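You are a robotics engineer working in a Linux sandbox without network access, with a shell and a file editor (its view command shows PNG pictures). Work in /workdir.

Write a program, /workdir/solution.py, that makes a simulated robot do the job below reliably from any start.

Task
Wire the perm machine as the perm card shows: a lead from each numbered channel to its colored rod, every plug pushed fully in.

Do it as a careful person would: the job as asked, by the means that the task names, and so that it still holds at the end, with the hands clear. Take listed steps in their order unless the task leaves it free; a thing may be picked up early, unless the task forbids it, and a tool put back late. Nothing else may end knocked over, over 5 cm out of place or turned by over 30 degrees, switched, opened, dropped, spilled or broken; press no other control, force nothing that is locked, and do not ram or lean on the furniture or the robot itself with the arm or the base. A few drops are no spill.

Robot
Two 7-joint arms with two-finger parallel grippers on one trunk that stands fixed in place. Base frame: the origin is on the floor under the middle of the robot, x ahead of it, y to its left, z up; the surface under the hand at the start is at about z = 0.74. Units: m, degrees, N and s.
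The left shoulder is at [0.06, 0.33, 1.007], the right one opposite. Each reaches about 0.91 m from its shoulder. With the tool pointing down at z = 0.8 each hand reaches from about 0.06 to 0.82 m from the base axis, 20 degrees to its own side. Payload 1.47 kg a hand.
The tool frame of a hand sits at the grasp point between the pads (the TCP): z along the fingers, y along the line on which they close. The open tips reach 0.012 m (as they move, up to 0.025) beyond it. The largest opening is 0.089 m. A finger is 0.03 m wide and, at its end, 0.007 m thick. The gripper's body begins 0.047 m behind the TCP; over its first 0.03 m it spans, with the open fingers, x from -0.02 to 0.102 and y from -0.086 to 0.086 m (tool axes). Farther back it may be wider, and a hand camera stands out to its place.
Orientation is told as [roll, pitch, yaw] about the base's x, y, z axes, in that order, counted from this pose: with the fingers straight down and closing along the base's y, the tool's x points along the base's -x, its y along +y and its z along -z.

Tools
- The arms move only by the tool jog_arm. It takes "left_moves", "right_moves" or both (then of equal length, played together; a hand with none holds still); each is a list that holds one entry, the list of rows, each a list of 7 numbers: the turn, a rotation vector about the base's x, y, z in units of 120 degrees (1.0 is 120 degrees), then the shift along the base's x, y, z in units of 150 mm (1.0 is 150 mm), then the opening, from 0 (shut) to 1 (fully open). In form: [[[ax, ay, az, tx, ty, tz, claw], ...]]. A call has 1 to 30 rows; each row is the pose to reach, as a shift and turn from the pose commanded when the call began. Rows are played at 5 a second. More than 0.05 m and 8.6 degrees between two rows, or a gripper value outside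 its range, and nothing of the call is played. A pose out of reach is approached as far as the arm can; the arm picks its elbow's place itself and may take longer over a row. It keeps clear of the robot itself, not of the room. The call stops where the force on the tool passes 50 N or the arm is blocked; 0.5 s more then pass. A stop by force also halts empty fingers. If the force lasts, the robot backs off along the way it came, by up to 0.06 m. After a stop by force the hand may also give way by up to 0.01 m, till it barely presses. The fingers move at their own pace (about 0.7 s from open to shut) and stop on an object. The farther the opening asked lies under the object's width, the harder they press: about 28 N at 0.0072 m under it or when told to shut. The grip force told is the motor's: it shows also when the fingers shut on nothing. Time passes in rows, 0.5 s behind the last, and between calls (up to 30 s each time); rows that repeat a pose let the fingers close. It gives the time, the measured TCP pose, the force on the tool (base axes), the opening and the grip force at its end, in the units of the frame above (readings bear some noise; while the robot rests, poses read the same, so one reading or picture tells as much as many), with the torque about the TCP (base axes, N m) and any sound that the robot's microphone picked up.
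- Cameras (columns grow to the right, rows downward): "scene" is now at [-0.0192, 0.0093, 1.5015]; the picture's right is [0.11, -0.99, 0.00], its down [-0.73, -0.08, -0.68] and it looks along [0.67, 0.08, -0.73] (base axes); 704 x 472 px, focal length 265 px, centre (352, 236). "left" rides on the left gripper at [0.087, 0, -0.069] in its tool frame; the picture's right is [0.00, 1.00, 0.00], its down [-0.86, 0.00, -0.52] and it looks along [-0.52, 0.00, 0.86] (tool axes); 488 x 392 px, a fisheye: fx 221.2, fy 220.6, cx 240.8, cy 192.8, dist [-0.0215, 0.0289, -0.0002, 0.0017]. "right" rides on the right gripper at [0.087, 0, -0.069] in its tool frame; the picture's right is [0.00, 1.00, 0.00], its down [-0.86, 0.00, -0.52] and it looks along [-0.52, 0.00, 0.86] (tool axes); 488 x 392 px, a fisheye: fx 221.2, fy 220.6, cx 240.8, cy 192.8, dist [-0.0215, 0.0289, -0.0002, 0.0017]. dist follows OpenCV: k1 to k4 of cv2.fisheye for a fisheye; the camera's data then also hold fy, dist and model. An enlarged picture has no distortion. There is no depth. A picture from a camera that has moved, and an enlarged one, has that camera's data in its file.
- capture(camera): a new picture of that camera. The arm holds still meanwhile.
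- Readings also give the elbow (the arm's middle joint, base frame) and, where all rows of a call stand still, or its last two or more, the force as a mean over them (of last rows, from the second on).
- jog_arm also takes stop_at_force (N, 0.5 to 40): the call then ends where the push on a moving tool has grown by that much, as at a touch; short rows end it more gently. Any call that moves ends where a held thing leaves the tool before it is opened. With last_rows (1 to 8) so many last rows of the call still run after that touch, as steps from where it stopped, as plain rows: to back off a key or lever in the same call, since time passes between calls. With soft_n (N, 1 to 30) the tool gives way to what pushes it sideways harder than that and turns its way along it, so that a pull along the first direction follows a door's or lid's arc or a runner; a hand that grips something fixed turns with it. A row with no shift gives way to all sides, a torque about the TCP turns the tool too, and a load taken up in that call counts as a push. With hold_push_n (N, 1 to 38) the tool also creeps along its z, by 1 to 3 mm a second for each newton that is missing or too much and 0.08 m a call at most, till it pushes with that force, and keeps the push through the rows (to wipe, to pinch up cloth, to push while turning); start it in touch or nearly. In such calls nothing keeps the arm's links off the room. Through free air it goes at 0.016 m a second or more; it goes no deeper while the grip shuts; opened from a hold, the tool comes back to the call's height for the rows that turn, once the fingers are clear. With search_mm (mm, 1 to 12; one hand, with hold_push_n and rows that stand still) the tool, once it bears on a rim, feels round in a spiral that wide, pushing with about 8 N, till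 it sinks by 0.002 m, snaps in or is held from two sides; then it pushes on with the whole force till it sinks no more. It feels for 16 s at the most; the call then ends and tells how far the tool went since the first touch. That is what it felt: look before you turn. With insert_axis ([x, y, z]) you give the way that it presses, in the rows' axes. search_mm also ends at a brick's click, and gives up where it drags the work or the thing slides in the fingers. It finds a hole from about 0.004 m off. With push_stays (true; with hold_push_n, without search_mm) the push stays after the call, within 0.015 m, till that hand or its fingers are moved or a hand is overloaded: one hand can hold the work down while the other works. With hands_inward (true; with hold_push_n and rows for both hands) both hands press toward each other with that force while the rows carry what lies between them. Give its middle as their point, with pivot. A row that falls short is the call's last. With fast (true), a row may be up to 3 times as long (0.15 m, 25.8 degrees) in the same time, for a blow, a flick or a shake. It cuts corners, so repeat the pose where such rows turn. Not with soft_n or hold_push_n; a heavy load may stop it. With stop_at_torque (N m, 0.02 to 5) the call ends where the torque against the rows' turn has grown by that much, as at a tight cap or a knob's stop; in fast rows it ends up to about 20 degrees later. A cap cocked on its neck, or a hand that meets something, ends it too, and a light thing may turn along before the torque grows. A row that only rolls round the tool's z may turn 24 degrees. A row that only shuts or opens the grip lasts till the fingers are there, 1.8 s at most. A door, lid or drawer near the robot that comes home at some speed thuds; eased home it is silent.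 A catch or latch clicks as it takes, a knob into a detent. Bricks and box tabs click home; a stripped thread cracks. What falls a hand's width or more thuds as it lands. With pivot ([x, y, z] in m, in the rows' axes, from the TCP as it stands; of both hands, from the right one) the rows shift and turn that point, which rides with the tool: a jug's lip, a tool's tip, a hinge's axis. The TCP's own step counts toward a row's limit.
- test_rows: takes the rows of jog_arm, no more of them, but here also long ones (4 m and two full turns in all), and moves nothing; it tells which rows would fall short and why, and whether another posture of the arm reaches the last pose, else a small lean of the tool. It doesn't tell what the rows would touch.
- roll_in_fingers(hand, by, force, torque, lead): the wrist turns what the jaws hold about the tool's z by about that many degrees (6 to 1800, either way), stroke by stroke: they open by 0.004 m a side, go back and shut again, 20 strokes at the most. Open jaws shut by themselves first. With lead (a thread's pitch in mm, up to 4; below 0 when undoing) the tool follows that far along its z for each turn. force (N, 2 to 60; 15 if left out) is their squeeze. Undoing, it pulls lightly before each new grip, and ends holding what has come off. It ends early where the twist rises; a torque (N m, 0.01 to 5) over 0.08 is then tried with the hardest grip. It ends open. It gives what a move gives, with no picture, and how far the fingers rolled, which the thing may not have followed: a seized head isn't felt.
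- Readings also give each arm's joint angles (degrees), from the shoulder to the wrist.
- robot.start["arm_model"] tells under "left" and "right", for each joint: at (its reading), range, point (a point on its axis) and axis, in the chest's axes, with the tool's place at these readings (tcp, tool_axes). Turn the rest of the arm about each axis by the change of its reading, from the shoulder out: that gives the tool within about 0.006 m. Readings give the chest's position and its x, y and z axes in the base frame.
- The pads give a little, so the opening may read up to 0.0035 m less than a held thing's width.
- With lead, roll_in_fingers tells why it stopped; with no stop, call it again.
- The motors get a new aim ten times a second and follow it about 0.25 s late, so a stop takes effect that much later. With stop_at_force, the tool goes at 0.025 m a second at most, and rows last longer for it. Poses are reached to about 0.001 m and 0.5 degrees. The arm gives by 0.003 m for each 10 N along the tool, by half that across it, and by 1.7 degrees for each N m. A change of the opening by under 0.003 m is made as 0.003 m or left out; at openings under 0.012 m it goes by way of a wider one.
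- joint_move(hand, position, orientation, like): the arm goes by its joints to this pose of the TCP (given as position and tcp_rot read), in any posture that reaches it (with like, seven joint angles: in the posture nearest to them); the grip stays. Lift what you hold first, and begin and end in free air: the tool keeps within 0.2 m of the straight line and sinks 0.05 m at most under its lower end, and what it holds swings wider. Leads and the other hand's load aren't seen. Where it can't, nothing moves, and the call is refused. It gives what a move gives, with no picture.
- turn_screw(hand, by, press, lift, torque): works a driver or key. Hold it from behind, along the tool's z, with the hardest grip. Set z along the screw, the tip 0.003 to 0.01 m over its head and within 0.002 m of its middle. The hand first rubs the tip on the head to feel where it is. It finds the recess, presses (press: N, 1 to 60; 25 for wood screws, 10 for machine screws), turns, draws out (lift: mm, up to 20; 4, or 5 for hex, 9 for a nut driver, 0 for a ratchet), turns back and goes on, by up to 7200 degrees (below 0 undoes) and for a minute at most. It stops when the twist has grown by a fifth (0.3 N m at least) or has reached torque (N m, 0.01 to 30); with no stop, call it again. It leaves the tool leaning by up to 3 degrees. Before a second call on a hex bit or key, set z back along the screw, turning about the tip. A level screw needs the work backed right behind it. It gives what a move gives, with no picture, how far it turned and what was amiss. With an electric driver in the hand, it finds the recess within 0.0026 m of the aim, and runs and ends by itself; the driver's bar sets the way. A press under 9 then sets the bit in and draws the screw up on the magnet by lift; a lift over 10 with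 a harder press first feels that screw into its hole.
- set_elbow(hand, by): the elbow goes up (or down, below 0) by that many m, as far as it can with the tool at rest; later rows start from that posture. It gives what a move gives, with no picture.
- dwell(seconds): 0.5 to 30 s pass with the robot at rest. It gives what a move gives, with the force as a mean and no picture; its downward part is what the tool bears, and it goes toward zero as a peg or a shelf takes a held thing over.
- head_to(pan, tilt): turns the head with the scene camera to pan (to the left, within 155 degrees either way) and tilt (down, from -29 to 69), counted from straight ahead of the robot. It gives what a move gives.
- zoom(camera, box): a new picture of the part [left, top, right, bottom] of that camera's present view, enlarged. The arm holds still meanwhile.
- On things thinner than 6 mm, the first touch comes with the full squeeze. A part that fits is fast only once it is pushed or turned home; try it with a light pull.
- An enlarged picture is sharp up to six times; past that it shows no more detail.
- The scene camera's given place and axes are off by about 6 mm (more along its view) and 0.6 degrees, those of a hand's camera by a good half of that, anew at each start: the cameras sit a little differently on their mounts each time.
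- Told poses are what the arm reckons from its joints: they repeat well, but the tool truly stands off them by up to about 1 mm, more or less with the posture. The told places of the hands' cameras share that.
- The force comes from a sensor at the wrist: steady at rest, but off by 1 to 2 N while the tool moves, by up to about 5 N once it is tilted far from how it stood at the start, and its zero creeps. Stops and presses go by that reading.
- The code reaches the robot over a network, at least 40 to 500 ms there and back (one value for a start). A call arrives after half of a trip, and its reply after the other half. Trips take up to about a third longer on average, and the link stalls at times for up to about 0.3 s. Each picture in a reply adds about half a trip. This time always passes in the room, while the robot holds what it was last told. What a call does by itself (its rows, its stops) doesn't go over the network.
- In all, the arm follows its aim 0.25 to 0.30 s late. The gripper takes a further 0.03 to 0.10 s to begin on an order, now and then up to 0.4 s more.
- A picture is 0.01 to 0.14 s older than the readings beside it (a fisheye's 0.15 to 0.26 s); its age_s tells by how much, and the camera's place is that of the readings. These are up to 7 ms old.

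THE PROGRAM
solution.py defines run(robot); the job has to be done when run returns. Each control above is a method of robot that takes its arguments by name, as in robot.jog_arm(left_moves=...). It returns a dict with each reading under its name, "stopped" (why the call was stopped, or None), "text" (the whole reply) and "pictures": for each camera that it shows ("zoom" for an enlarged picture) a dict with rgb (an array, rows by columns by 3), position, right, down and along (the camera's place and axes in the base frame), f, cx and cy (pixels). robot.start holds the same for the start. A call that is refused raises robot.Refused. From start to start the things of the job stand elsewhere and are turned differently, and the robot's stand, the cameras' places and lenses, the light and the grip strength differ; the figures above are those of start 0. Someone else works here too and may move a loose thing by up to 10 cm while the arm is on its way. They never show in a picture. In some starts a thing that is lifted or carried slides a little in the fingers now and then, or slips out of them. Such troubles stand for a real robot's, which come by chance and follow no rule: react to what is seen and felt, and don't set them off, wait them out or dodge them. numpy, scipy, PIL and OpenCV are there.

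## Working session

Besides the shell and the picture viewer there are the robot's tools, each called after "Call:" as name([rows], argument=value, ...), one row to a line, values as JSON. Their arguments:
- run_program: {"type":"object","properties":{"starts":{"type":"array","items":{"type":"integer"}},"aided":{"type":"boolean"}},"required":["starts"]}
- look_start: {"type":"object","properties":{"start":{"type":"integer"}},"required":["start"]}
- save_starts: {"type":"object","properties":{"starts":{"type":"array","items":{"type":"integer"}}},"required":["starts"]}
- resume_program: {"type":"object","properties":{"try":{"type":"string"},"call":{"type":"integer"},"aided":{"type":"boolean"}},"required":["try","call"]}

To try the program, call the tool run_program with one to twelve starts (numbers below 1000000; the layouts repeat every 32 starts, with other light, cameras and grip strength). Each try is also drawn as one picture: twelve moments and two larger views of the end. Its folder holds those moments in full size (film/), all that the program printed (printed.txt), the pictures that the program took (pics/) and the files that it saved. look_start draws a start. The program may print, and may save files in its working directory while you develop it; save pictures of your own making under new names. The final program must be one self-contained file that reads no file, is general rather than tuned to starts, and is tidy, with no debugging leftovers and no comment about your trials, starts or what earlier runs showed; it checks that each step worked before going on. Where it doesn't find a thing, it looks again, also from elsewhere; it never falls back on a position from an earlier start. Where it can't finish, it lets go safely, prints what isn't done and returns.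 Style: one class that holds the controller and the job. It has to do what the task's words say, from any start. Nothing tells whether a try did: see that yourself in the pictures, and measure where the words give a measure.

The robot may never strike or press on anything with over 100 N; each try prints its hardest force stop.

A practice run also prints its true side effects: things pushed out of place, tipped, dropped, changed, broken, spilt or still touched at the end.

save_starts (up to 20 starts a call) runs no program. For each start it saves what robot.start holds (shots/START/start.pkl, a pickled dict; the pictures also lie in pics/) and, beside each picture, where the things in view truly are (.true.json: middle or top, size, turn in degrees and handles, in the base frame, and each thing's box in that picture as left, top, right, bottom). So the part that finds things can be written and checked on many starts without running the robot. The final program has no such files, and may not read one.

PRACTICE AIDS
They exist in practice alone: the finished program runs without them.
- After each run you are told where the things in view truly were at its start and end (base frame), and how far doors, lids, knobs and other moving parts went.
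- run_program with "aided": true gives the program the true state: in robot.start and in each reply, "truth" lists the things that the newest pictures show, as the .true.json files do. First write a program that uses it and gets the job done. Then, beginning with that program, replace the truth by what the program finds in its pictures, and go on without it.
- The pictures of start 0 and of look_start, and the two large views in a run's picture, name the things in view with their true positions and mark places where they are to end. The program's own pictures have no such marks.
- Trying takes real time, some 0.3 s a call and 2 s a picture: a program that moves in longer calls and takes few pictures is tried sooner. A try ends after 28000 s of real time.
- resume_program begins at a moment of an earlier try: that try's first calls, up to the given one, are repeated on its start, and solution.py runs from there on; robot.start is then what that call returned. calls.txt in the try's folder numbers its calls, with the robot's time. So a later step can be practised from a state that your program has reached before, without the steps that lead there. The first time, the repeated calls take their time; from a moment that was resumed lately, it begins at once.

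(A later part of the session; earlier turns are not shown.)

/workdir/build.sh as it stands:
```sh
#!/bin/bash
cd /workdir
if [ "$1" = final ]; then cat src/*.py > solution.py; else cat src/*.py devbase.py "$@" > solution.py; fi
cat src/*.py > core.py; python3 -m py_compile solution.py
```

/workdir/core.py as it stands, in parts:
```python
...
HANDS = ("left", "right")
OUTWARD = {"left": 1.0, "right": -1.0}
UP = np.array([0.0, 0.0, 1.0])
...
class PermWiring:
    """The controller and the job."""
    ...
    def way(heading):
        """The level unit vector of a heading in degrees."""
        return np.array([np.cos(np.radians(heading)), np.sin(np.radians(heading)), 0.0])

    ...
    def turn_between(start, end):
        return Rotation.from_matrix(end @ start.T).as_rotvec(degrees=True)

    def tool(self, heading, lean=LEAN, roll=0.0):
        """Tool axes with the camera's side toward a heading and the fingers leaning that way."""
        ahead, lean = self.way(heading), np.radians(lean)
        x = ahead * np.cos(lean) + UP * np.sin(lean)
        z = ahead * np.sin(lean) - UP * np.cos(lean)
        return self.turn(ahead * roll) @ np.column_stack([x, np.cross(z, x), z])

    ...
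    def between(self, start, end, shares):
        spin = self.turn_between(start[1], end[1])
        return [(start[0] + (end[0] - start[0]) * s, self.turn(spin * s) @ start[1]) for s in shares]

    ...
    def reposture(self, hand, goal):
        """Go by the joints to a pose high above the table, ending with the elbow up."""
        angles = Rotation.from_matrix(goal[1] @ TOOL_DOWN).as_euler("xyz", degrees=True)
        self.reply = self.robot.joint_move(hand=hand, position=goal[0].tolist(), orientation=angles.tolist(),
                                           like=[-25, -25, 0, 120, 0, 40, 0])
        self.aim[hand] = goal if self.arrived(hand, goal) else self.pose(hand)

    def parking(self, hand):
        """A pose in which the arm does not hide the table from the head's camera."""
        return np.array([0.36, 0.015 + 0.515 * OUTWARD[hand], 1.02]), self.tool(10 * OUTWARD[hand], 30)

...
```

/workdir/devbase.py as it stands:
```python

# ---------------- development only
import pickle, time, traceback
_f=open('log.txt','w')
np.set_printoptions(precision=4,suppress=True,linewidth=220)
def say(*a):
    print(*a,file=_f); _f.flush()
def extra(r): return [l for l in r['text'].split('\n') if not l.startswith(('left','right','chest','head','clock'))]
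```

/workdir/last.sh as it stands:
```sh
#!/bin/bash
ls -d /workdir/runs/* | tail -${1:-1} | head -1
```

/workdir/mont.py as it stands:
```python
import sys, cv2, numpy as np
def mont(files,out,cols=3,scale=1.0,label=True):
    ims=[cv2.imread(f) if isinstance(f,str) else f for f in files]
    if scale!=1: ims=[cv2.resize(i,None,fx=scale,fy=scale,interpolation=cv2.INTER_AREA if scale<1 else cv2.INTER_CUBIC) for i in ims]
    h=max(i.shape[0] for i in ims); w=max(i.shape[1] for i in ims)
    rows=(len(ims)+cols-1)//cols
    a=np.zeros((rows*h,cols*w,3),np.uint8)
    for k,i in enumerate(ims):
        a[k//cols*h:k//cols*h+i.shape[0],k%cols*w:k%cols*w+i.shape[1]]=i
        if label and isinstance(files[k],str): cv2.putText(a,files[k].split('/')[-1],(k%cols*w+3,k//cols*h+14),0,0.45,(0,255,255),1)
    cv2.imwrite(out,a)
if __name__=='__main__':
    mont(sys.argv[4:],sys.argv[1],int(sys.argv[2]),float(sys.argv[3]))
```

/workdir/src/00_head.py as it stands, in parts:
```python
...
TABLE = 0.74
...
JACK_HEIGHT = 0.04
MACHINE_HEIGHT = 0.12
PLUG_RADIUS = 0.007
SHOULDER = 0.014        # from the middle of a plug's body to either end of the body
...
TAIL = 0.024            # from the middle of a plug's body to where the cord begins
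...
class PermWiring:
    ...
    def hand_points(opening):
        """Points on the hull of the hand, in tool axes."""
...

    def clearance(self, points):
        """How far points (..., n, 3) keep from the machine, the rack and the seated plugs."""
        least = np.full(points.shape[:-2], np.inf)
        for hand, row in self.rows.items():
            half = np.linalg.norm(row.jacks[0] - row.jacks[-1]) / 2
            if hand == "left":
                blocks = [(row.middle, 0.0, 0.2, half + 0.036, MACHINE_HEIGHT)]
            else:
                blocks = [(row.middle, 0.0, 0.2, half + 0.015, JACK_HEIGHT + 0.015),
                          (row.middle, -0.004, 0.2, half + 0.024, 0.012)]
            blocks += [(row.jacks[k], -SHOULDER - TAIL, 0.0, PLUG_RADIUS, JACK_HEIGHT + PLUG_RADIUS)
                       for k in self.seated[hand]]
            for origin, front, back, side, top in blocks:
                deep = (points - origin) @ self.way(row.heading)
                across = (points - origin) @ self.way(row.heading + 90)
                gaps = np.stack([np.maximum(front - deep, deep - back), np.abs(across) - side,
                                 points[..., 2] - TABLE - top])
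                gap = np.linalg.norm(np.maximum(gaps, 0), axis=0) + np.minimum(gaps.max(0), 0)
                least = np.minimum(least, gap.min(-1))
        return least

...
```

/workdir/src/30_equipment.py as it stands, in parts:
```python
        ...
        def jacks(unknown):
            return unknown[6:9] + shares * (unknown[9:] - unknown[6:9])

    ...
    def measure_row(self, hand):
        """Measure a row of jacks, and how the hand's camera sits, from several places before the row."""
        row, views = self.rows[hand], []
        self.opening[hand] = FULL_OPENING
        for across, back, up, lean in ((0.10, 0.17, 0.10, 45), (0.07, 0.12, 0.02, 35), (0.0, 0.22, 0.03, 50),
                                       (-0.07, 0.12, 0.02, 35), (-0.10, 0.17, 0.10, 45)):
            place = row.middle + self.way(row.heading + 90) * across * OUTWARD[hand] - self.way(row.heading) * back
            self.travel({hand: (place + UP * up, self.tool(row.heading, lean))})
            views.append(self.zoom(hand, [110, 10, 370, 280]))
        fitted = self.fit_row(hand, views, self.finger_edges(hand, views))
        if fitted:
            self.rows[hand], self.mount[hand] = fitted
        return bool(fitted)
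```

```bash
cd /workdir && python3 - <<'E'
import pickle,numpy as np,glob
np.set_printoptions(precision=4,suppress=True,linewidth=220)
s=pickle.load(open('shots/0/start.pkl','rb'))
print(s.keys())
for h in ('left','right'):
    m=s['arm_model'][h]
    for k,v in m.items():
        if k=='joints':
            for j in v: print(j)
        else: print(k,v)
for f in sorted(glob.glob('shots/*/start.pkl')):
    s=pickle.load(open(f,'rb')); print(f,s['chest position'],s['chest axes'][0],s['left_joint angles'],s['right_joint angles'])
E
cat base.py | head -60
```

```text
dict_keys(['stopped', 'text', 'clock', 'left_position', 'left_tcp_rot', 'left_ft_force', 'left_moment', 'left_gripper_width', 'left_gripper_force', 'left_joint angles', 'left_elbow', 'right_position', 'right_tcp_rot', 'right_ft_force', 'right_moment', 'right_gripper_width', 'right_gripper_force', 'right_joint angles', 'right_elbow', 'chest position', 'chest axes', 'head pan, tilt', 'pictures', 'arm_model'])
at [37.75, -33.51, -19.39, 122.49, -10.56, 89.51, -158.53]
range [[-175.0, 175.0], [-116.0, 118.0], [-175.0, 175.0], [-3.0, 181.0], [-175.0, 175.0], [-95.0, 178.0], [-175.0, 175.0]]
point [[0.06, 0.33, 0.0], [0.06, 0.33, 0.0], [-0.0679, 0.429, 0.2443], [-0.0246, 0.4175, 0.2716], [0.2999, 0.3051, 0.3449], [0.2999, 0.3051, 0.3449], [0.3706, 0.2772, 0.2479]]
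axis [[0.0, 0.0, -1.0], [0.6122, 0.7907, 0.0], [0.4365, -0.338, -0.8338], [0.3586, 0.9153, -0.1833], [-0.9305, 0.3662, 0.0086], [0.3663, 0.9305, -0.0001], [0.0001, 0.0001, 1.0]]
slides [False, False, False, False, False, False, False]
tcp [0.3706, 0.2772, 0.0981]
tool_axes [[-1.0, 0.0003, 0.0001], [0.0003, 1.0, -0.0001], [-0.0001, -0.0001, -1.0]]
at [37.03, -10.89, 1.2, 100.83, 0.21, 90.11, -141.81]
range [[-175.0, 175.0], [-116.0, 118.0], [-175.0, 175.0], [-3.0, 181.0], [-175.0, 175.0], [-95.0, 178.0], [-175.0, 175.0]]
point [[0.06, -0.33, 0.0], [0.06, -0.33, 0.0], [0.0158, -0.3633, 0.2877], [0.0563, -0.3314, 0.2976], [0.3252, -0.1194, 0.3755], [0.3252, -0.1194, 0.3755], [0.3849, -0.0725, 0.2784]]
axis [[0.0, 0.0, 1.0], [-0.6022, 0.7984, 0.0], [-0.1509, -0.1138, 0.982], [-0.6184, 0.7858, -0.0039], [0.7858, 0.6184, 0.001], [-0.6184, 0.7858, -0.0003], [-0.0005, -0.0008, -1.0]]
slides [False, False, False, False, False, False, False]
tcp [0.3848, -0.0726, 0.1286]
tool_axes [[-1.0, -0.0003, 0.0005], [-0.0003, 1.0, -0.0008], [-0.0005, -0.0008, -1.0]]
shots/0/start.pkl [-0.0, -0.0, 1.007] [1.0, -0.0002, 0.0] [37.8, -33.5, -19.4, 122.5, -10.6, 89.5, -158.5] [37.0, -10.9, 1.2, 100.8, 0.2, 90.1, -141.8]
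shots/1/start.pkl [-0.0, 0.0, 1.0069] [1.0, -0.0002, 0.0] [-28.9, -19.0, 14.2, 116.8, 4.6, 81.8, 163.8] [25.8, 6.2, 12.3, 85.6, -1.3, 88.3, -141.9]
shots/10/start.pkl [-0.0, 0.0001, 1.0071] [1.0, -0.0002, 0.0] [68.8, -35.4, -28.3, 120.9, -15.9, 91.1, -135.2] [27.9, -2.5, 4.1, 107.4, 0.2, 75.1, -148.1]
shots/11/start.pkl [-0.0001, 0.0, 1.0071] [1.0, -0.0002, 0.0] [85.5, -35.3, -47.7, 115.5, -25.4, 90.0, -136.3] [84.2, -23.4, -50.3, 117.6, -18.2, 78.4, -139.8]
shots/12/start.pkl [0.0, -0.0, 1.007] [1.0, -0.0002, 0.0] [44.9, -37.0, -30.0, 126.2, -17.5, 87.0, -158.9] [37.5, -7.9, 3.5, 108.8, 0.6, 79.1, -139.1]
shots/13/start.pkl [-0.0001, -0.0001, 1.0069] [1.0, 0.0, 0.0] [63.2, -38.4, -24.3, 119.2, -14.9, 96.4, -137.9] [47.4, -14.8, -9.0, 106.7, -2.4, 88.0, -141.6]
shots/14/start.pkl [0.0002, -0.0001, 1.0071] [1.0, -0.0002, 0.0] [73.0, -38.1, -38.2, 113.0, -22.7, 98.0, -142.0] [36.5, -7.5, 4.7, 108.7, 0.6, 78.7, -138.9]
shots/15/start.pkl [-0.0001, 0.0001, 1.0071] [1.0, 0.0, 0.0] [61.4, -38.3, -22.8, 116.6, -14.1, 99.2, -139.1] [29.0, -1.1, 4.0, 104.9, 0.1, 76.2, -147.0]
shots/2/start.pkl [-0.0001, -0.0001, 1.0069] [1.0, -0.0002, 0.0] [62.6, -34.8, -24.6, 122.2, -13.7, 90.1, -138.0] [83.1, -18.3, -49.1, 113.3, -14.0, 79.3, -141.9]
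shots/3/start.pkl [0.0, 0.0, 1.0069] [1.0, -0.0002, 0.0] [35.1, -10.9, 3.1, 102.1, 0.6, 88.7, -141.9] [80.1, -31.5, -45.4, 116.8, -21.9, 86.8, -139.4]
shots/4/start.pkl [0.0001, 0.0002, 1.0069] [1.0, 0.0, 0.0] [49.5, -35.5, -26.7, 122.0, -15.2, 90.4, -152.8] [43.2, -13.5, -5.4, 102.6, -1.2, 90.8, -142.2]
shots/5/start.pkl [0.0, 0.0, 1.007] [1.0, -0.0002, 0.0] [80.5, -48.6, -45.3, 108.5, -33.8, 106.9, -144.3] [28.4, 6.9, 10.7, 90.0, -1.3, 83.2, -140.9]
shots/6/start.pkl [-0.0001, -0.0001, 1.0071] [1.0, -0.0002, 0.0] [69.8, -32.7, -38.4, 117.1, -19.6, 89.6, -143.8] [40.7, -13.1, -2.9, 103.7, -0.8, 89.2, -142.0]
shots/7/start.pkl [0.0, -0.0, 1.007] [1.0, -0.0002, 0.0] [38.1, -32.4, -19.1, 120.2, -10.1, 90.9, -158.5] [35.7, -10.5, 3.7, 113.0, 0.7, 77.5, -140.8]
shots/8/start.pkl [0.0, 0.0, 1.007] [1.0, -0.0002, 0.0] [82.4, -49.8, -43.0, 121.5, -31.6, 98.0, -133.5] [58.2, -21.8, -19.5, 109.6, -7.2, 91.0, -140.2]
shots/9/start.pkl [-0.0002, 0.0, 1.0072] [1.0, -0.0002, 0.0] [68.8, -39.7, -37.0, 118.6, -22.7, 94.5, -143.2] [26.6, -4.2, 4.2, 108.9, 0.3, 75.2, -149.3]
import numpy as np, cv2, pickle, time
from scipy.spatial.transform import Rotation as Rot
DOWN=np.diag([-1.,1.,-1.])
def rot_of(rpy): return Rot.from_euler('xyz',rpy,degrees=True).as_matrix()@DOWN
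def rpy_of(R): return Rot.from_matrix(R@DOWN).as_euler('xyz',degrees=True)
def tool(heading,lean):
    """camera side points to heading (deg), fingers lean toward heading by lean"""
    h=np.radians(heading); l=np.radians(lean)
    d=np.array([np.cos(h),np.sin(h),0]); up=np.array([0,0,1.])
    z=d*np.sin(l)-up*np.cos(l); x=d*np.cos(l)+up*np.sin(l)
    return np.column_stack([x,np.cross(z,x),z])
_f=open('log.txt','w')
def say(*a):
    print(*a,file=_f); _f.flush()
np.set_printoptions(precision=4,suppress=True,linewidth=200)
class B:
    def __init__(s,robot):
        s.r=robot; s.last=robot.start
        s.p={h:np.array(s.last[h+'_position']) for h in('left','right')}
        s.R={h:rot_of(s.last[h+'_tcp_rot']) for h in('left','right')}
        s.g={h:min(1,s.last[h+'_gripper_width']/0.0888) for h in('left','right')}
        s.log=[]
    def note(s,r):
        s.last=r; return r
    def show(s,h,tag=''):
        r=s.last
        say(tag,h,'t',r['clock'],r[h+'_position'],r[h+'_tcp_rot'],'F',r[h+'_ft_force'],'M',r[h+'_moment'],'w',r[h+'_gripper_width'],r[h+'_gripper_force'],'q',r[h+'_joint angles'],'stop',r['stopped'])
    def move(s,h,p=None,R=None,g=None,step=0.04,turn=8,n=1,**kw):
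        p=s.p[h] if p is None else np.array(p,float); R=s.R[h] if R is None else R
        g=s.g[h] if g is None else g
        rv=Rot.from_matrix(R@s.R[h].T).as_rotvec(degrees=True); d=p-s.p[h]
        n=int(max(n,np.ceil(np.linalg.norm(d)/step),np.ceil(np.linalg.norm(rv)/turn)))
        done=0
        while done<n:
            m=min(30,n-done)
            rows=[[*(rv*k/n/120),*(d*k/n/0.15),g] for k in range(1,m+1)]
            r=s.note(s.r.jog_arm(**{h+'_moves':[[[float(x) for x in w] for w in rows]]},**kw))
            s.g[h]=g
            done+=m
            if r['stopped'] or kw:
                s.p[h]=np.array(r[h+'_position']); s.R[h]=rot_of(r[h+'_tcp_rot']); break
            s.p[h]=s.p[h]+d*m/n; s.R[h]=Rot.from_rotvec(rv*m/n,degrees=True).as_matrix()@s.R[h]
        return r
    def jm(s,h,p,R,like=None):
        kw={} if like is None else {'like':like}
        r=s.note(s.r.joint_move(hand=h,position=[float(x) for x in p],orientation=[float(x) for x in rpy_of(R)],**kw))
        s.p[h]=np.array(p,float); s.R[h]=R
        return r
    def pic(s,cam,box=None,tag=''):
        r=s.r.capture(camera=cam) if box is None else s.r.zoom(camera=cam,box=box)
        P=r['pictures'][cam if box is None else 'zoom']
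        s.log.append(dict(tag=tag,cam=cam,P=P,last={k:v for k,v in s.last.items() if k!='pictures'},truth=r.get('truth')))
        return P
    def save(s): pickle.dump(s.log,open('log.pkl','wb'))
def extra(r): return [l for l in r['text'].split('\n') if not l.startswith(('left','right','chest','head','clock'))]
```

```bash
cd /workdir && ls shots/0 shots/0/pics; python3 - <<'E'
import json,glob,collections
for s in range(16):
    t=json.load(open(glob.glob(f'shots/{s}/pics/*scene.true.json')[0]))
    t=t if isinstance(t,list) else t.get('things',t)
    print(s,collections.Counter(x['name'] for x in t))
print(t[0]); print(t[1])
E
python3 - <<'E'
import pickle,sys
sys.path.insert(0,'/workdir')
D=pickle.load(open('/workdir/runs/010_start0/log.pkl','rb'))
print([(l['cam'],len(l['truth'] or [])) for l in D])
E
```

```text
shots/0:
pics
start.pkl

shots/0/pics:
000_left.json
000_left.png
000_left.true.json
000_right.json
000_right.png
000_right.true.json
000_scene.json
000_scene.png
000_scene.true.json
0 Counter({'perm lead plug': 10, 'perm lead': 6})
1 Counter({'perm lead plug': 10, 'perm lead': 6})
2 Counter({'perm lead plug': 10, 'perm lead': 6})
3 Counter({'perm lead plug': 10, 'perm lead': 6})
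4 Counter({'perm lead plug': 10, 'perm lead': 6})
5 Counter({'perm lead plug': 10, 'perm lead': 6})
6 Counter({'perm lead plug': 10, 'perm lead': 6})
7 Counter({'perm lead plug': 10, 'perm lead': 6})
8 Counter({'perm lead plug': 10, 'perm lead': 6})
9 Counter({'perm lead plug': 10, 'perm lead': 6})
10 Counter({'perm lead plug': 10, 'perm lead': 6})
11 Counter({'perm lead plug': 10, 'perm lead': 6})
12 Counter({'perm lead plug': 10, 'perm lead': 6})
13 Counter({'perm lead plug': 10, 'perm lead': 6})
14 Counter({'perm lead plug': 10, 'perm lead': 6})
15 Counter({'perm lead plug': 10, 'perm lead': 6})
{'name': 'perm lead', 'centre': [0.368, 0.086, 0.742], 'corners': [[0.388, 0.374, 0.747], [0.388, 0.374, 0.747], [0.348, -0.203, 0.747], [0.348, -0.203, 0.747]], 'top_z': 0.747, 'box': [219, 285, 464, 326]}
{'name': 'perm lead plug', 'centre': [0.39, 0.396, 0.747], 'size': [0.014, 0.014, 0.048], 'yaw': 18.0, 'tilt': 90, 'foot_top_z': [0.74, 0.754], 'box': [200, 280, 219, 288]}
[('scene', 0), ('scene', 0), ('scene', 0), ('scene', 0), ('scene', 0), ('scene', 0), ('left', 0), ('right', 0)]
```

```bash
cd /workdir && sed -i 's/((0.10, 0.17, 0.10, 45), (0.07, 0.12, 0.02, 35), (0.0, 0.22, 0.03, 50),/((0.10, 0.13, 0.10, 35), (0.06, 0.10, 0.02, 35), (0.0, 0.14, 0.05, 35),/; s/(-0.07, 0.12, 0.02, 35), (-0.10, 0.17, 0.10, 45))/(-0.06, 0.10, 0.02, 35), (-0.10, 0.13, 0.10, 35))/' src/30_equipment.py && cat > ex.py <<'E'
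def run(robot):
    J=PermWiring(robot)
    def test(h,poses):
        p0,R0=J.aim[h]; rows=[]; cur=J.aim[h]
        for g in poses:
            for p,R in J.between(cur,g,[0.5,1]):
                rows.append([*map(float,J.turn_between(R0,R)/120),*map(float,(p-p0)/0.15),0.3])
            cur=g
        return robot.test_rows(**{h+'_moves':[rows]})
    try:
        for h in HANDS: J.reposture(h,J.parking(h)); say(h,J.reply[h+'_joint angles'])
        first=True
        for h,ys in (('left',(0.18,0.34,0.45,0.55)),('right',(-0.04,-0.2,-0.32,-0.45))):
            s=OUTWARD[h]
            for x in (0.23,0.3,0.45,0.69):
                for y in ys:
                    for a in (45,90,135):
                        g=np.array([x,y,0.77]); R=J.tool(a*s); fx=max(0.555,x+0.03)
                        jy=0.3 if h=='left' else -0.1
                        r=test(h,[(g+UP*0.1-J.way(a*s)*0.06,R),(g,R),(g+UP*0.08,R),(np.array([fx-0.12,jy,0.83]),J.tool(0)),(np.array([fx-0.035,jy,0.81]),J.tool(0))])
                        if first: say({k:v for k,v in r.items() if k not in('text','pictures')}); first=False
                        say(h,x,y,a,extra(r))
    except Exception: say(traceback.format_exc())
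E
./build.sh ex.py
```

```text
(no output)
```

Call:
run_program(starts=[14])

```text
start 14: the program ran to its end; ended at 39 s after 98 calls; force stops 0; side effects: none; picture: runs/014_start14/film.png
truly, at the start (base frame, m): perm lead middle [0.249, 0.17, 0.742]; perm lead plug middle [0.259, 0.481, 0.747], turned 20.0 degrees; perm lead plug middle [0.238, -0.14, 0.747], turned 17.0 degrees; perm lead middle [0.303, 0.105, 0.742]; perm lead plug middle [0.33, 0.415, 0.747], turned 156.0 degrees; perm lead plug middle [0.276, -0.204, 0.747], turned 13.0 degrees; perm lead middle [0.346, 0.028, 0.742]; perm lead plug middle [0.363, 0.338, 0.747], turned 158.0 degrees; perm lead plug middle [0.33, -0.282, 0.747], turned 16.0 degrees; perm lead middle [0.384, 0.129, 0.743]; perm lead plug middle [0.387, 0.438, 0.747], turned 162.0 degrees; perm lead plug middle [0.31, -0.165, 0.747], turned -141.0 degrees; perm lead middle [0.411, 0.029, 0.742]; perm lead plug middle [0.414, 0.339, 0.747], turned 22.0 degrees; perm lead plug middle [0.409, -0.279, 0.747], turned 171.0 degrees; perm lead middle [0.469, 0.216, 0.743]
truly, at the end (base frame, m): perm lead middle [0.249, 0.17, 0.742]; perm lead plug middle [0.259, 0.481, 0.747], turned 20.0 degrees; perm lead plug middle [0.238, -0.14, 0.747], turned 17.0 degrees; perm lead middle [0.303, 0.105, 0.742]; perm lead plug middle [0.33, 0.415, 0.747], turned 156.0 degrees; perm lead plug middle [0.276, -0.204, 0.747], turned 13.0 degrees; perm lead middle [0.346, 0.028, 0.742]; perm lead plug middle [0.363, 0.338, 0.747], turned 158.0 degrees; perm lead plug middle [0.33, -0.282, 0.747], turned 16.0 degrees; perm lead middle [0.384, 0.129, 0.743]; perm lead plug middle [0.387, 0.438, 0.747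], turned 162.0 degrees; perm lead plug middle [0.31, -0.165, 0.747], turned -141.0 degrees; perm lead middle [0.411, 0.029, 0.742]; perm lead plug middle [0.414, 0.339, 0.747], turned 22.0 degrees; perm lead plug middle [0.409, -0.279, 0.747], turned 171.0 degrees; perm lead middle [0.469, 0.216, 0.743]
```

```bash
cd /workdir && head -4 $(./last.sh)/log.txt | cut -c1-900; tail -n +4 $(./last.sh)/log.txt | cut -d' ' -f5- | sort | uniq -c | sort -rn | cut -c1-420 | head -12
```

```text
left [-30.0, -44.5, -9.2, 155.2, 10.6, 42.4, -34.2]
right [4.3, -59.0, -34.4, 156.5, -30.4, 48.9, 1.4]
{'stopped': None, 'every row is in reach': ''}
left 0.23 0.18 45 ['every row is in reach']
     73 ['every row is in reach']
     23 []
```

```bash
cd /workdir && grep '\[\]' $(./last.sh)/log.txt | tr '\n' ';'; sed -i "s/say(h,x,y,a,extra(r))/say(h,x,y,a,r['text'])/" ex.py; sed -i 's/for x in (0.23,0.3,0.45,0.69)/for x in (0.23,0.27,0.3,0.69)/' ex.py; ./build.sh ex.py
```

```text
left 0.23 0.34 45 [];left 0.23 0.45 45 [];left 0.23 0.45 90 [];left 0.23 0.55 45 [];left 0.23 0.55 90 [];left 0.3 0.34 45 [];left 0.3 0.45 45 [];left 0.3 0.55 45 [];left 0.69 0.18 90 [];left 0.69 0.18 135 [];left 0.69 0.34 135 [];left 0.69 0.45 135 [];left 0.69 0.55 135 [];right 0.23 -0.32 45 [];right 0.23 -0.45 45 [];right 0.23 -0.45 90 [];right 0.3 -0.32 45 [];right 0.3 -0.45 45 [];right 0.69 -0.04 90 [];right 0.69 -0.04 135 [];right 0.69 -0.2 135 [];right 0.69 -0.32 135 [];right 0.69 -0.45 135 [];
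```

Call:
resume_program(try="014_start14", call=2)

```text
start 14: the program ran to its end; ended at 41 s after 98 calls; force stops 0; side effects: none; picture: runs/015_start14/film.png
truly, at the start (base frame, m): perm lead middle [0.249, 0.17, 0.742]; perm lead plug middle [0.259, 0.481, 0.747], turned 20.0 degrees; perm lead plug middle [0.238, -0.14, 0.747], turned 17.0 degrees; perm lead middle [0.303, 0.105, 0.742]; perm lead plug middle [0.33, 0.415, 0.747], turned 156.0 degrees; perm lead plug middle [0.276, -0.204, 0.747], turned 13.0 degrees; perm lead middle [0.346, 0.028, 0.742]; perm lead plug middle [0.363, 0.338, 0.747], turned 158.0 degrees; perm lead plug middle [0.33, -0.282, 0.747], turned 16.0 degrees; perm lead middle [0.384, 0.129, 0.743]; perm lead plug middle [0.387, 0.438, 0.747], turned 162.0 degrees; perm lead plug middle [0.31, -0.165, 0.747], turned -141.0 degrees; perm lead middle [0.411, 0.029, 0.742]; perm lead plug middle [0.414, 0.339, 0.747], turned 22.0 degrees; perm lead plug middle [0.409, -0.279, 0.747], turned 171.0 degrees; perm lead middle [0.469, 0.216, 0.743]
truly, at the end (base frame, m): perm lead middle [0.249, 0.17, 0.742]; perm lead plug middle [0.259, 0.481, 0.747], turned 20.0 degrees; perm lead plug middle [0.238, -0.14, 0.747], turned 17.0 degrees; perm lead middle [0.303, 0.105, 0.742]; perm lead plug middle [0.33, 0.415, 0.747], turned 156.0 degrees; perm lead plug middle [0.276, -0.204, 0.747], turned 13.0 degrees; perm lead middle [0.346, 0.028, 0.742]; perm lead plug middle [0.363, 0.338, 0.747], turned 158.0 degrees; perm lead plug middle [0.33, -0.282, 0.747], turned 16.0 degrees; perm lead middle [0.384, 0.129, 0.743]; perm lead plug middle [0.387, 0.438, 0.747], turned 162.0 degrees;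 perm lead plug middle [0.31, -0.165, 0.747], turned -141.0 degrees; perm lead middle [0.411, 0.029, 0.742]; perm lead plug middle [0.414, 0.339, 0.747], turned 22.0 degrees; perm lead plug middle [0.409, -0.279, 0.747], turned 171.0 degrees; perm lead middle [0.469, 0.216, 0.743]
```

```bash
cd /workdir && grep -v 'every row' $(./last.sh)/log.txt | cut -c1-330 | head -40
```

```text
left [-29.9, -44.5, -9.3, 155.2, 10.5, 42.4, -34.3]
right [4.4, -58.9, -34.4, 156.5, -30.3, 48.9, 1.4]
left 0.23 0.34 45 left hand would fall short: row 2, 3, 4, 5, 6, 7, 8 (row 2: joint 2, 4 at its end (1 is at the shoulder); short by 0.154 m and 16.0 degrees; another posture of the arm reaches the last pose)
left 0.23 0.45 45 left hand would fall short: row 2, 3, 4, 5, 6, 7, 8 (row 2: joint 2, 4 at its end (1 is at the shoulder); short by 0.115 m and 16.0 degrees; another posture of the arm reaches the last pose)
left 0.23 0.45 90 left hand would fall short: row 4 (row 4: the arm would meet the robot's body; short by 0.053 m and 0.0 degrees; another posture of the arm reaches the last pose)
left 0.23 0.55 45 left hand would fall short: row 2, 3, 4, 5, 6, 7, 8 (row 2: joint 2, 4 at its end (1 is at the shoulder); short by 0.075 m and 12.0 degrees; another posture of the arm reaches the last pose)
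left 0.23 0.55 90 left hand would fall short: row 7, 8 (row 7: the arm would meet the robot's body; short by 0.09 m and 26.0 degrees; another posture of the arm reaches the last pose)
left 0.27 0.34 45 left hand would fall short: row 2, 3, 4, 5, 6, 7, 8 (row 2: joint 2, 4 at its end (1 is at the shoulder); short by 0.116 m and 13.0 degrees; another posture of the arm reaches the last pose)
left 0.27 0.45 45 left hand would fall short: row 2, 3, 4, 5, 6, 7, 8 (row 2: joint 2, 4 at its end (1 is at the shoulder); short by 0.09 m and 14.0 degrees; another posture of the arm reaches the last pose)
left 0.27 0.55 45 left hand would fall short: row 2, 3, 4, 5, 6, 7, 8, 9, 10 (row 2: joint 2, 4 at its end (1 is at the shoulder); short by 0.054 m and 9.0 degrees; another posture of the arm reaches the last pose)
left 0.3 0.34 45 left hand would fall short: row 3, 4, 5 (row 3: joint 4 at its end (1 is at the shoulder); short by 0.026 m and 0.0 degrees; another posture of the arm reaches the last pose)
left 0.3 0.45 45 left hand would fall short: row 2, 3, 4, 5, 6, 7 (row 2: joint 2, 4 at its end (1 is at the shoulder); short by 0.073 m and 12.0 degrees; another posture of the arm reaches the last pose)
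left 0.3 0.55 45 left hand would fall short: row 2, 3, 4 (row 2: joint 4 at its end (1 is at the shoulder); short by 0.038 m and 7.0 degrees; another posture of the arm reaches the last pose)
left 0.69 0.18 90 left hand would fall short: row 2 (row 2: the arm is stretched; short by 0.004 m and 1.0 degrees; another posture of the arm reaches the last pose)
left 0.69 0.18 135 left hand would fall short: row 2, 3, 4, 5, 6, 7 (row 2: the arm is stretched; short by 0.101 m and 23.0 degrees; another posture of the arm reaches the last pose)
left 0.69 0.34 135 left hand would fall short: row 2, 3, 4, 5, 6 (row 2: the arm is stretched; short by 0.056 m and 15.0 degrees; another posture of the arm reaches the last pose)
left 0.69 0.45 135 left hand would fall short: row 2, 3, 4, 5, 6 (row 2: the arm is stretched; short by 0.042 m and 13.0 degrees; another posture of the arm reaches the last pose)
left 0.69 0.55 135 left hand would fall short: row 2, 3, 4, 5, 6 (row 2: joint 1 at its end (1 is at the shoulder); short by 0.04 m and 13.0 degrees; another posture of the arm reaches the last pose)
right 0.23 -0.32 45 right hand would fall short: row 2, 3, 4, 5, 6 (row 2: joint 2, 4 at its end (1 is at the shoulder); short by 0.14 m and 15.0 degrees; another posture of the arm reaches the last pose)
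right 0.23 -0.45 45 right hand would fall short: row 2, 3, 4, 5, 6, 7, 8 (row 2: joint 2, 4 at its end (1 is at the shoulder); short by 0.113 m and 16.0 degrees; another posture of the arm reaches the last pose)
right 0.23 -0.45 90 right hand would fall short: row 4 (row 4: the arm would meet the robot's body; short by 0.052 m and 0.0 degrees; another posture of the arm reaches the last pose)
right 0.27 -0.32 45 right hand would fall short: row 3, 4, 5, 6 (row 3: joint 2, 4 at its end (1 is at the shoulder); short by 0.014 m and 0.0 degrees; another posture of the arm reaches the last pose)
right 0.27 -0.45 45 right hand would fall short: row 2, 3, 4, 5, 6, 7 (row 2: joint 2, 4 at its end (1 is at the shoulder); short by 0.088 m and 14.0 degrees; another posture of the arm reaches the last pose)
right 0.3 -0.32 45 right hand would fall short: row 3, 4 (row 3: the arm would meet the robot's body; short by 0.006 m and 0.0 degrees; another posture of the arm reaches the last pose)
right 0.3 -0.45 45 right hand would fall short: row 2, 3, 4, 5, 6, 7 (row 2: joint 2, 4 at its end (1 is at the shoulder); short by 0.069 m and 12.0 degrees; another posture of the arm reaches the last pose)
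right 0.69 -0.04 90 right hand would fall short: row 2, 3, 4, 5, 6, 7 (row 2: the arm is stretched; short by 0.074 m and 10.0 degrees; another posture of the arm reaches the last pose)
right 0.69 -0.04 135 right hand would fall short: row 2, 3, 4, 5, 6, 7 (row 2: the arm is stretched; short by 0.16 m and 31.0 degrees; another posture of the arm reaches the last pose)
right 0.69 -0.2 135 right hand would fall short: row 2, 3, 4, 5, 6, 7 (row 2: the arm is stretched; short by 0.092 m and 22.0 degrees; another posture of the arm reaches the last pose)
right 0.69 -0.32 135 right hand would fall short: row 2, 3, 4, 5, 6, 7 (row 2: the arm is stretched; short by 0.059 m and 16.0 degrees; another posture of the arm reaches the last pose)
right 0.69 -0.45 135 right hand would fall short: row 2, 3, 4, 5, 6 (row 2: the arm is stretched; short by 0.042 m and 13.0 degrees; another posture of the arm reaches the last pose)
```

```bash
cd /workdir
cat t2.py; python3 - <<'E'
s=open('/workdir/src/00_head.py').read()
i=s.index('    def clearance(')
s=s[:i]+'''    def blocks(self):
        """The machine, the rack and the seated plugs as boxes that stand on the table.

        Each is an origin, a heading, from where to where it reaches that way, a half width and a height.
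        """
        for hand, row in self.rows.items():
            half = np.linalg.norm(row.jacks[0] - row.jacks[-1]) / 2
            if hand == "left":
                yield row.middle, row.heading, 0.0, 0.2, half + 0.036, MACHINE_HEIGHT
            else:
                yield row.middle, row.heading, 0.0, 0.2, half + 0.015, JACK_HEIGHT + 0.015
                yield row.middle, row.heading, -0.004, 0.2, half + 0.024, 0.012
            for k in self.seated[hand]:
                yield row.jacks[k], row.heading, -SHOULDER - TAIL, 0.0, PLUG_RADIUS, JACK_HEIGHT + PLUG_RADIUS

    def clearance(self, points):
        """How far sets of points (..., n, 3) keep from the blocks."""
        least = np.full(points.shape[:-2], np.inf)
        for origin, heading, front, back, side, top in self.blocks():
            deep, across = (points - origin) @ self.way(heading), (points - origin) @ self.way(heading + 90)
            gaps = np.stack([np.maximum(front - deep, deep - back), np.abs(across) - side,
                             points[..., 2] - TABLE - top])
            gap = np.linalg.norm(np.maximum(gaps, 0), axis=0) + np.minimum(gaps.max(0), 0)
            least = np.minimum(least, gap.min(-1))
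        return least

    def room(self, place, axes, opening):
        return float(self.clearance(place + self.hand_points(opening) @ axes.T))
'''
open('/workdir/src/00_head.py','w').write(s)
E
```

```text
import sys,glob,time
exec(open('geo.py').read()); exec(open('vis.py').read())
from mont import mont
np.set_printoptions(precision=4,suppress=True,linewidth=200)
ims=[]
for d in sorted(glob.glob('runs/010_*')):
    L=pickle.load(open(d+'/log.pkl','rb')); pics=[l['P'] for l in L[1:6]]
    m,r=find_jacks(pics); c=(m.mean(0)+r.mean(0))/2; t0=time.time()
    S=flat(pics,[c[0]-0.19,c[1],TABLE+0.007],0,(1.3,0.56),0.001)
    col=np.median(S.rgb[120:380,400:900].reshape(-1,3),0)
    dark,white,bare=table_maps(S,col)
    zone=cv2.blur(bare.astype(np.float32),(61,61))>0.15
    pl=find_plugs(S,dark,white,zone); t1=time.time()
    F=trace(S,white,pl)
    print(d,len(pl),t1-t0,time.time()-t1,np.array([[p['score'],p['cord']] for p in pl]).min(0))
    im=S.rgb[:,:,::-1].astype(np.uint8).copy()
    for k,p in enumerate(pl):
        for q in outline(S,p['at'],p['heading']): cv2.polylines(im,[np.int32(np.round(q+S.pixel(p['at'])))],True,(0,255,0))
        cv2.putText(im,str(k),tuple(S.pixel(p['at']+way(p['heading'])*0.04).astype(int)),0,0.4,(0,255,255))
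        o=sorted((v[0],b,v[1]) for (a,b),v in F.items() if a==k)
        if p['at'][1]>c[1]:
            print('  ',k,[(b,int(cc),round(l*1000)) for cc,b,l in o[:3]])
            if o: cv2.polylines(im,[np.int32(np.round(S.pixel(F[k,o[0][1]][2])))],False,tuple(int(x) for x in np.random.randint(0,200,3)))
    ims.append(im[40:480,200:1150])
mont(ims,'pics/a.png',2)
```

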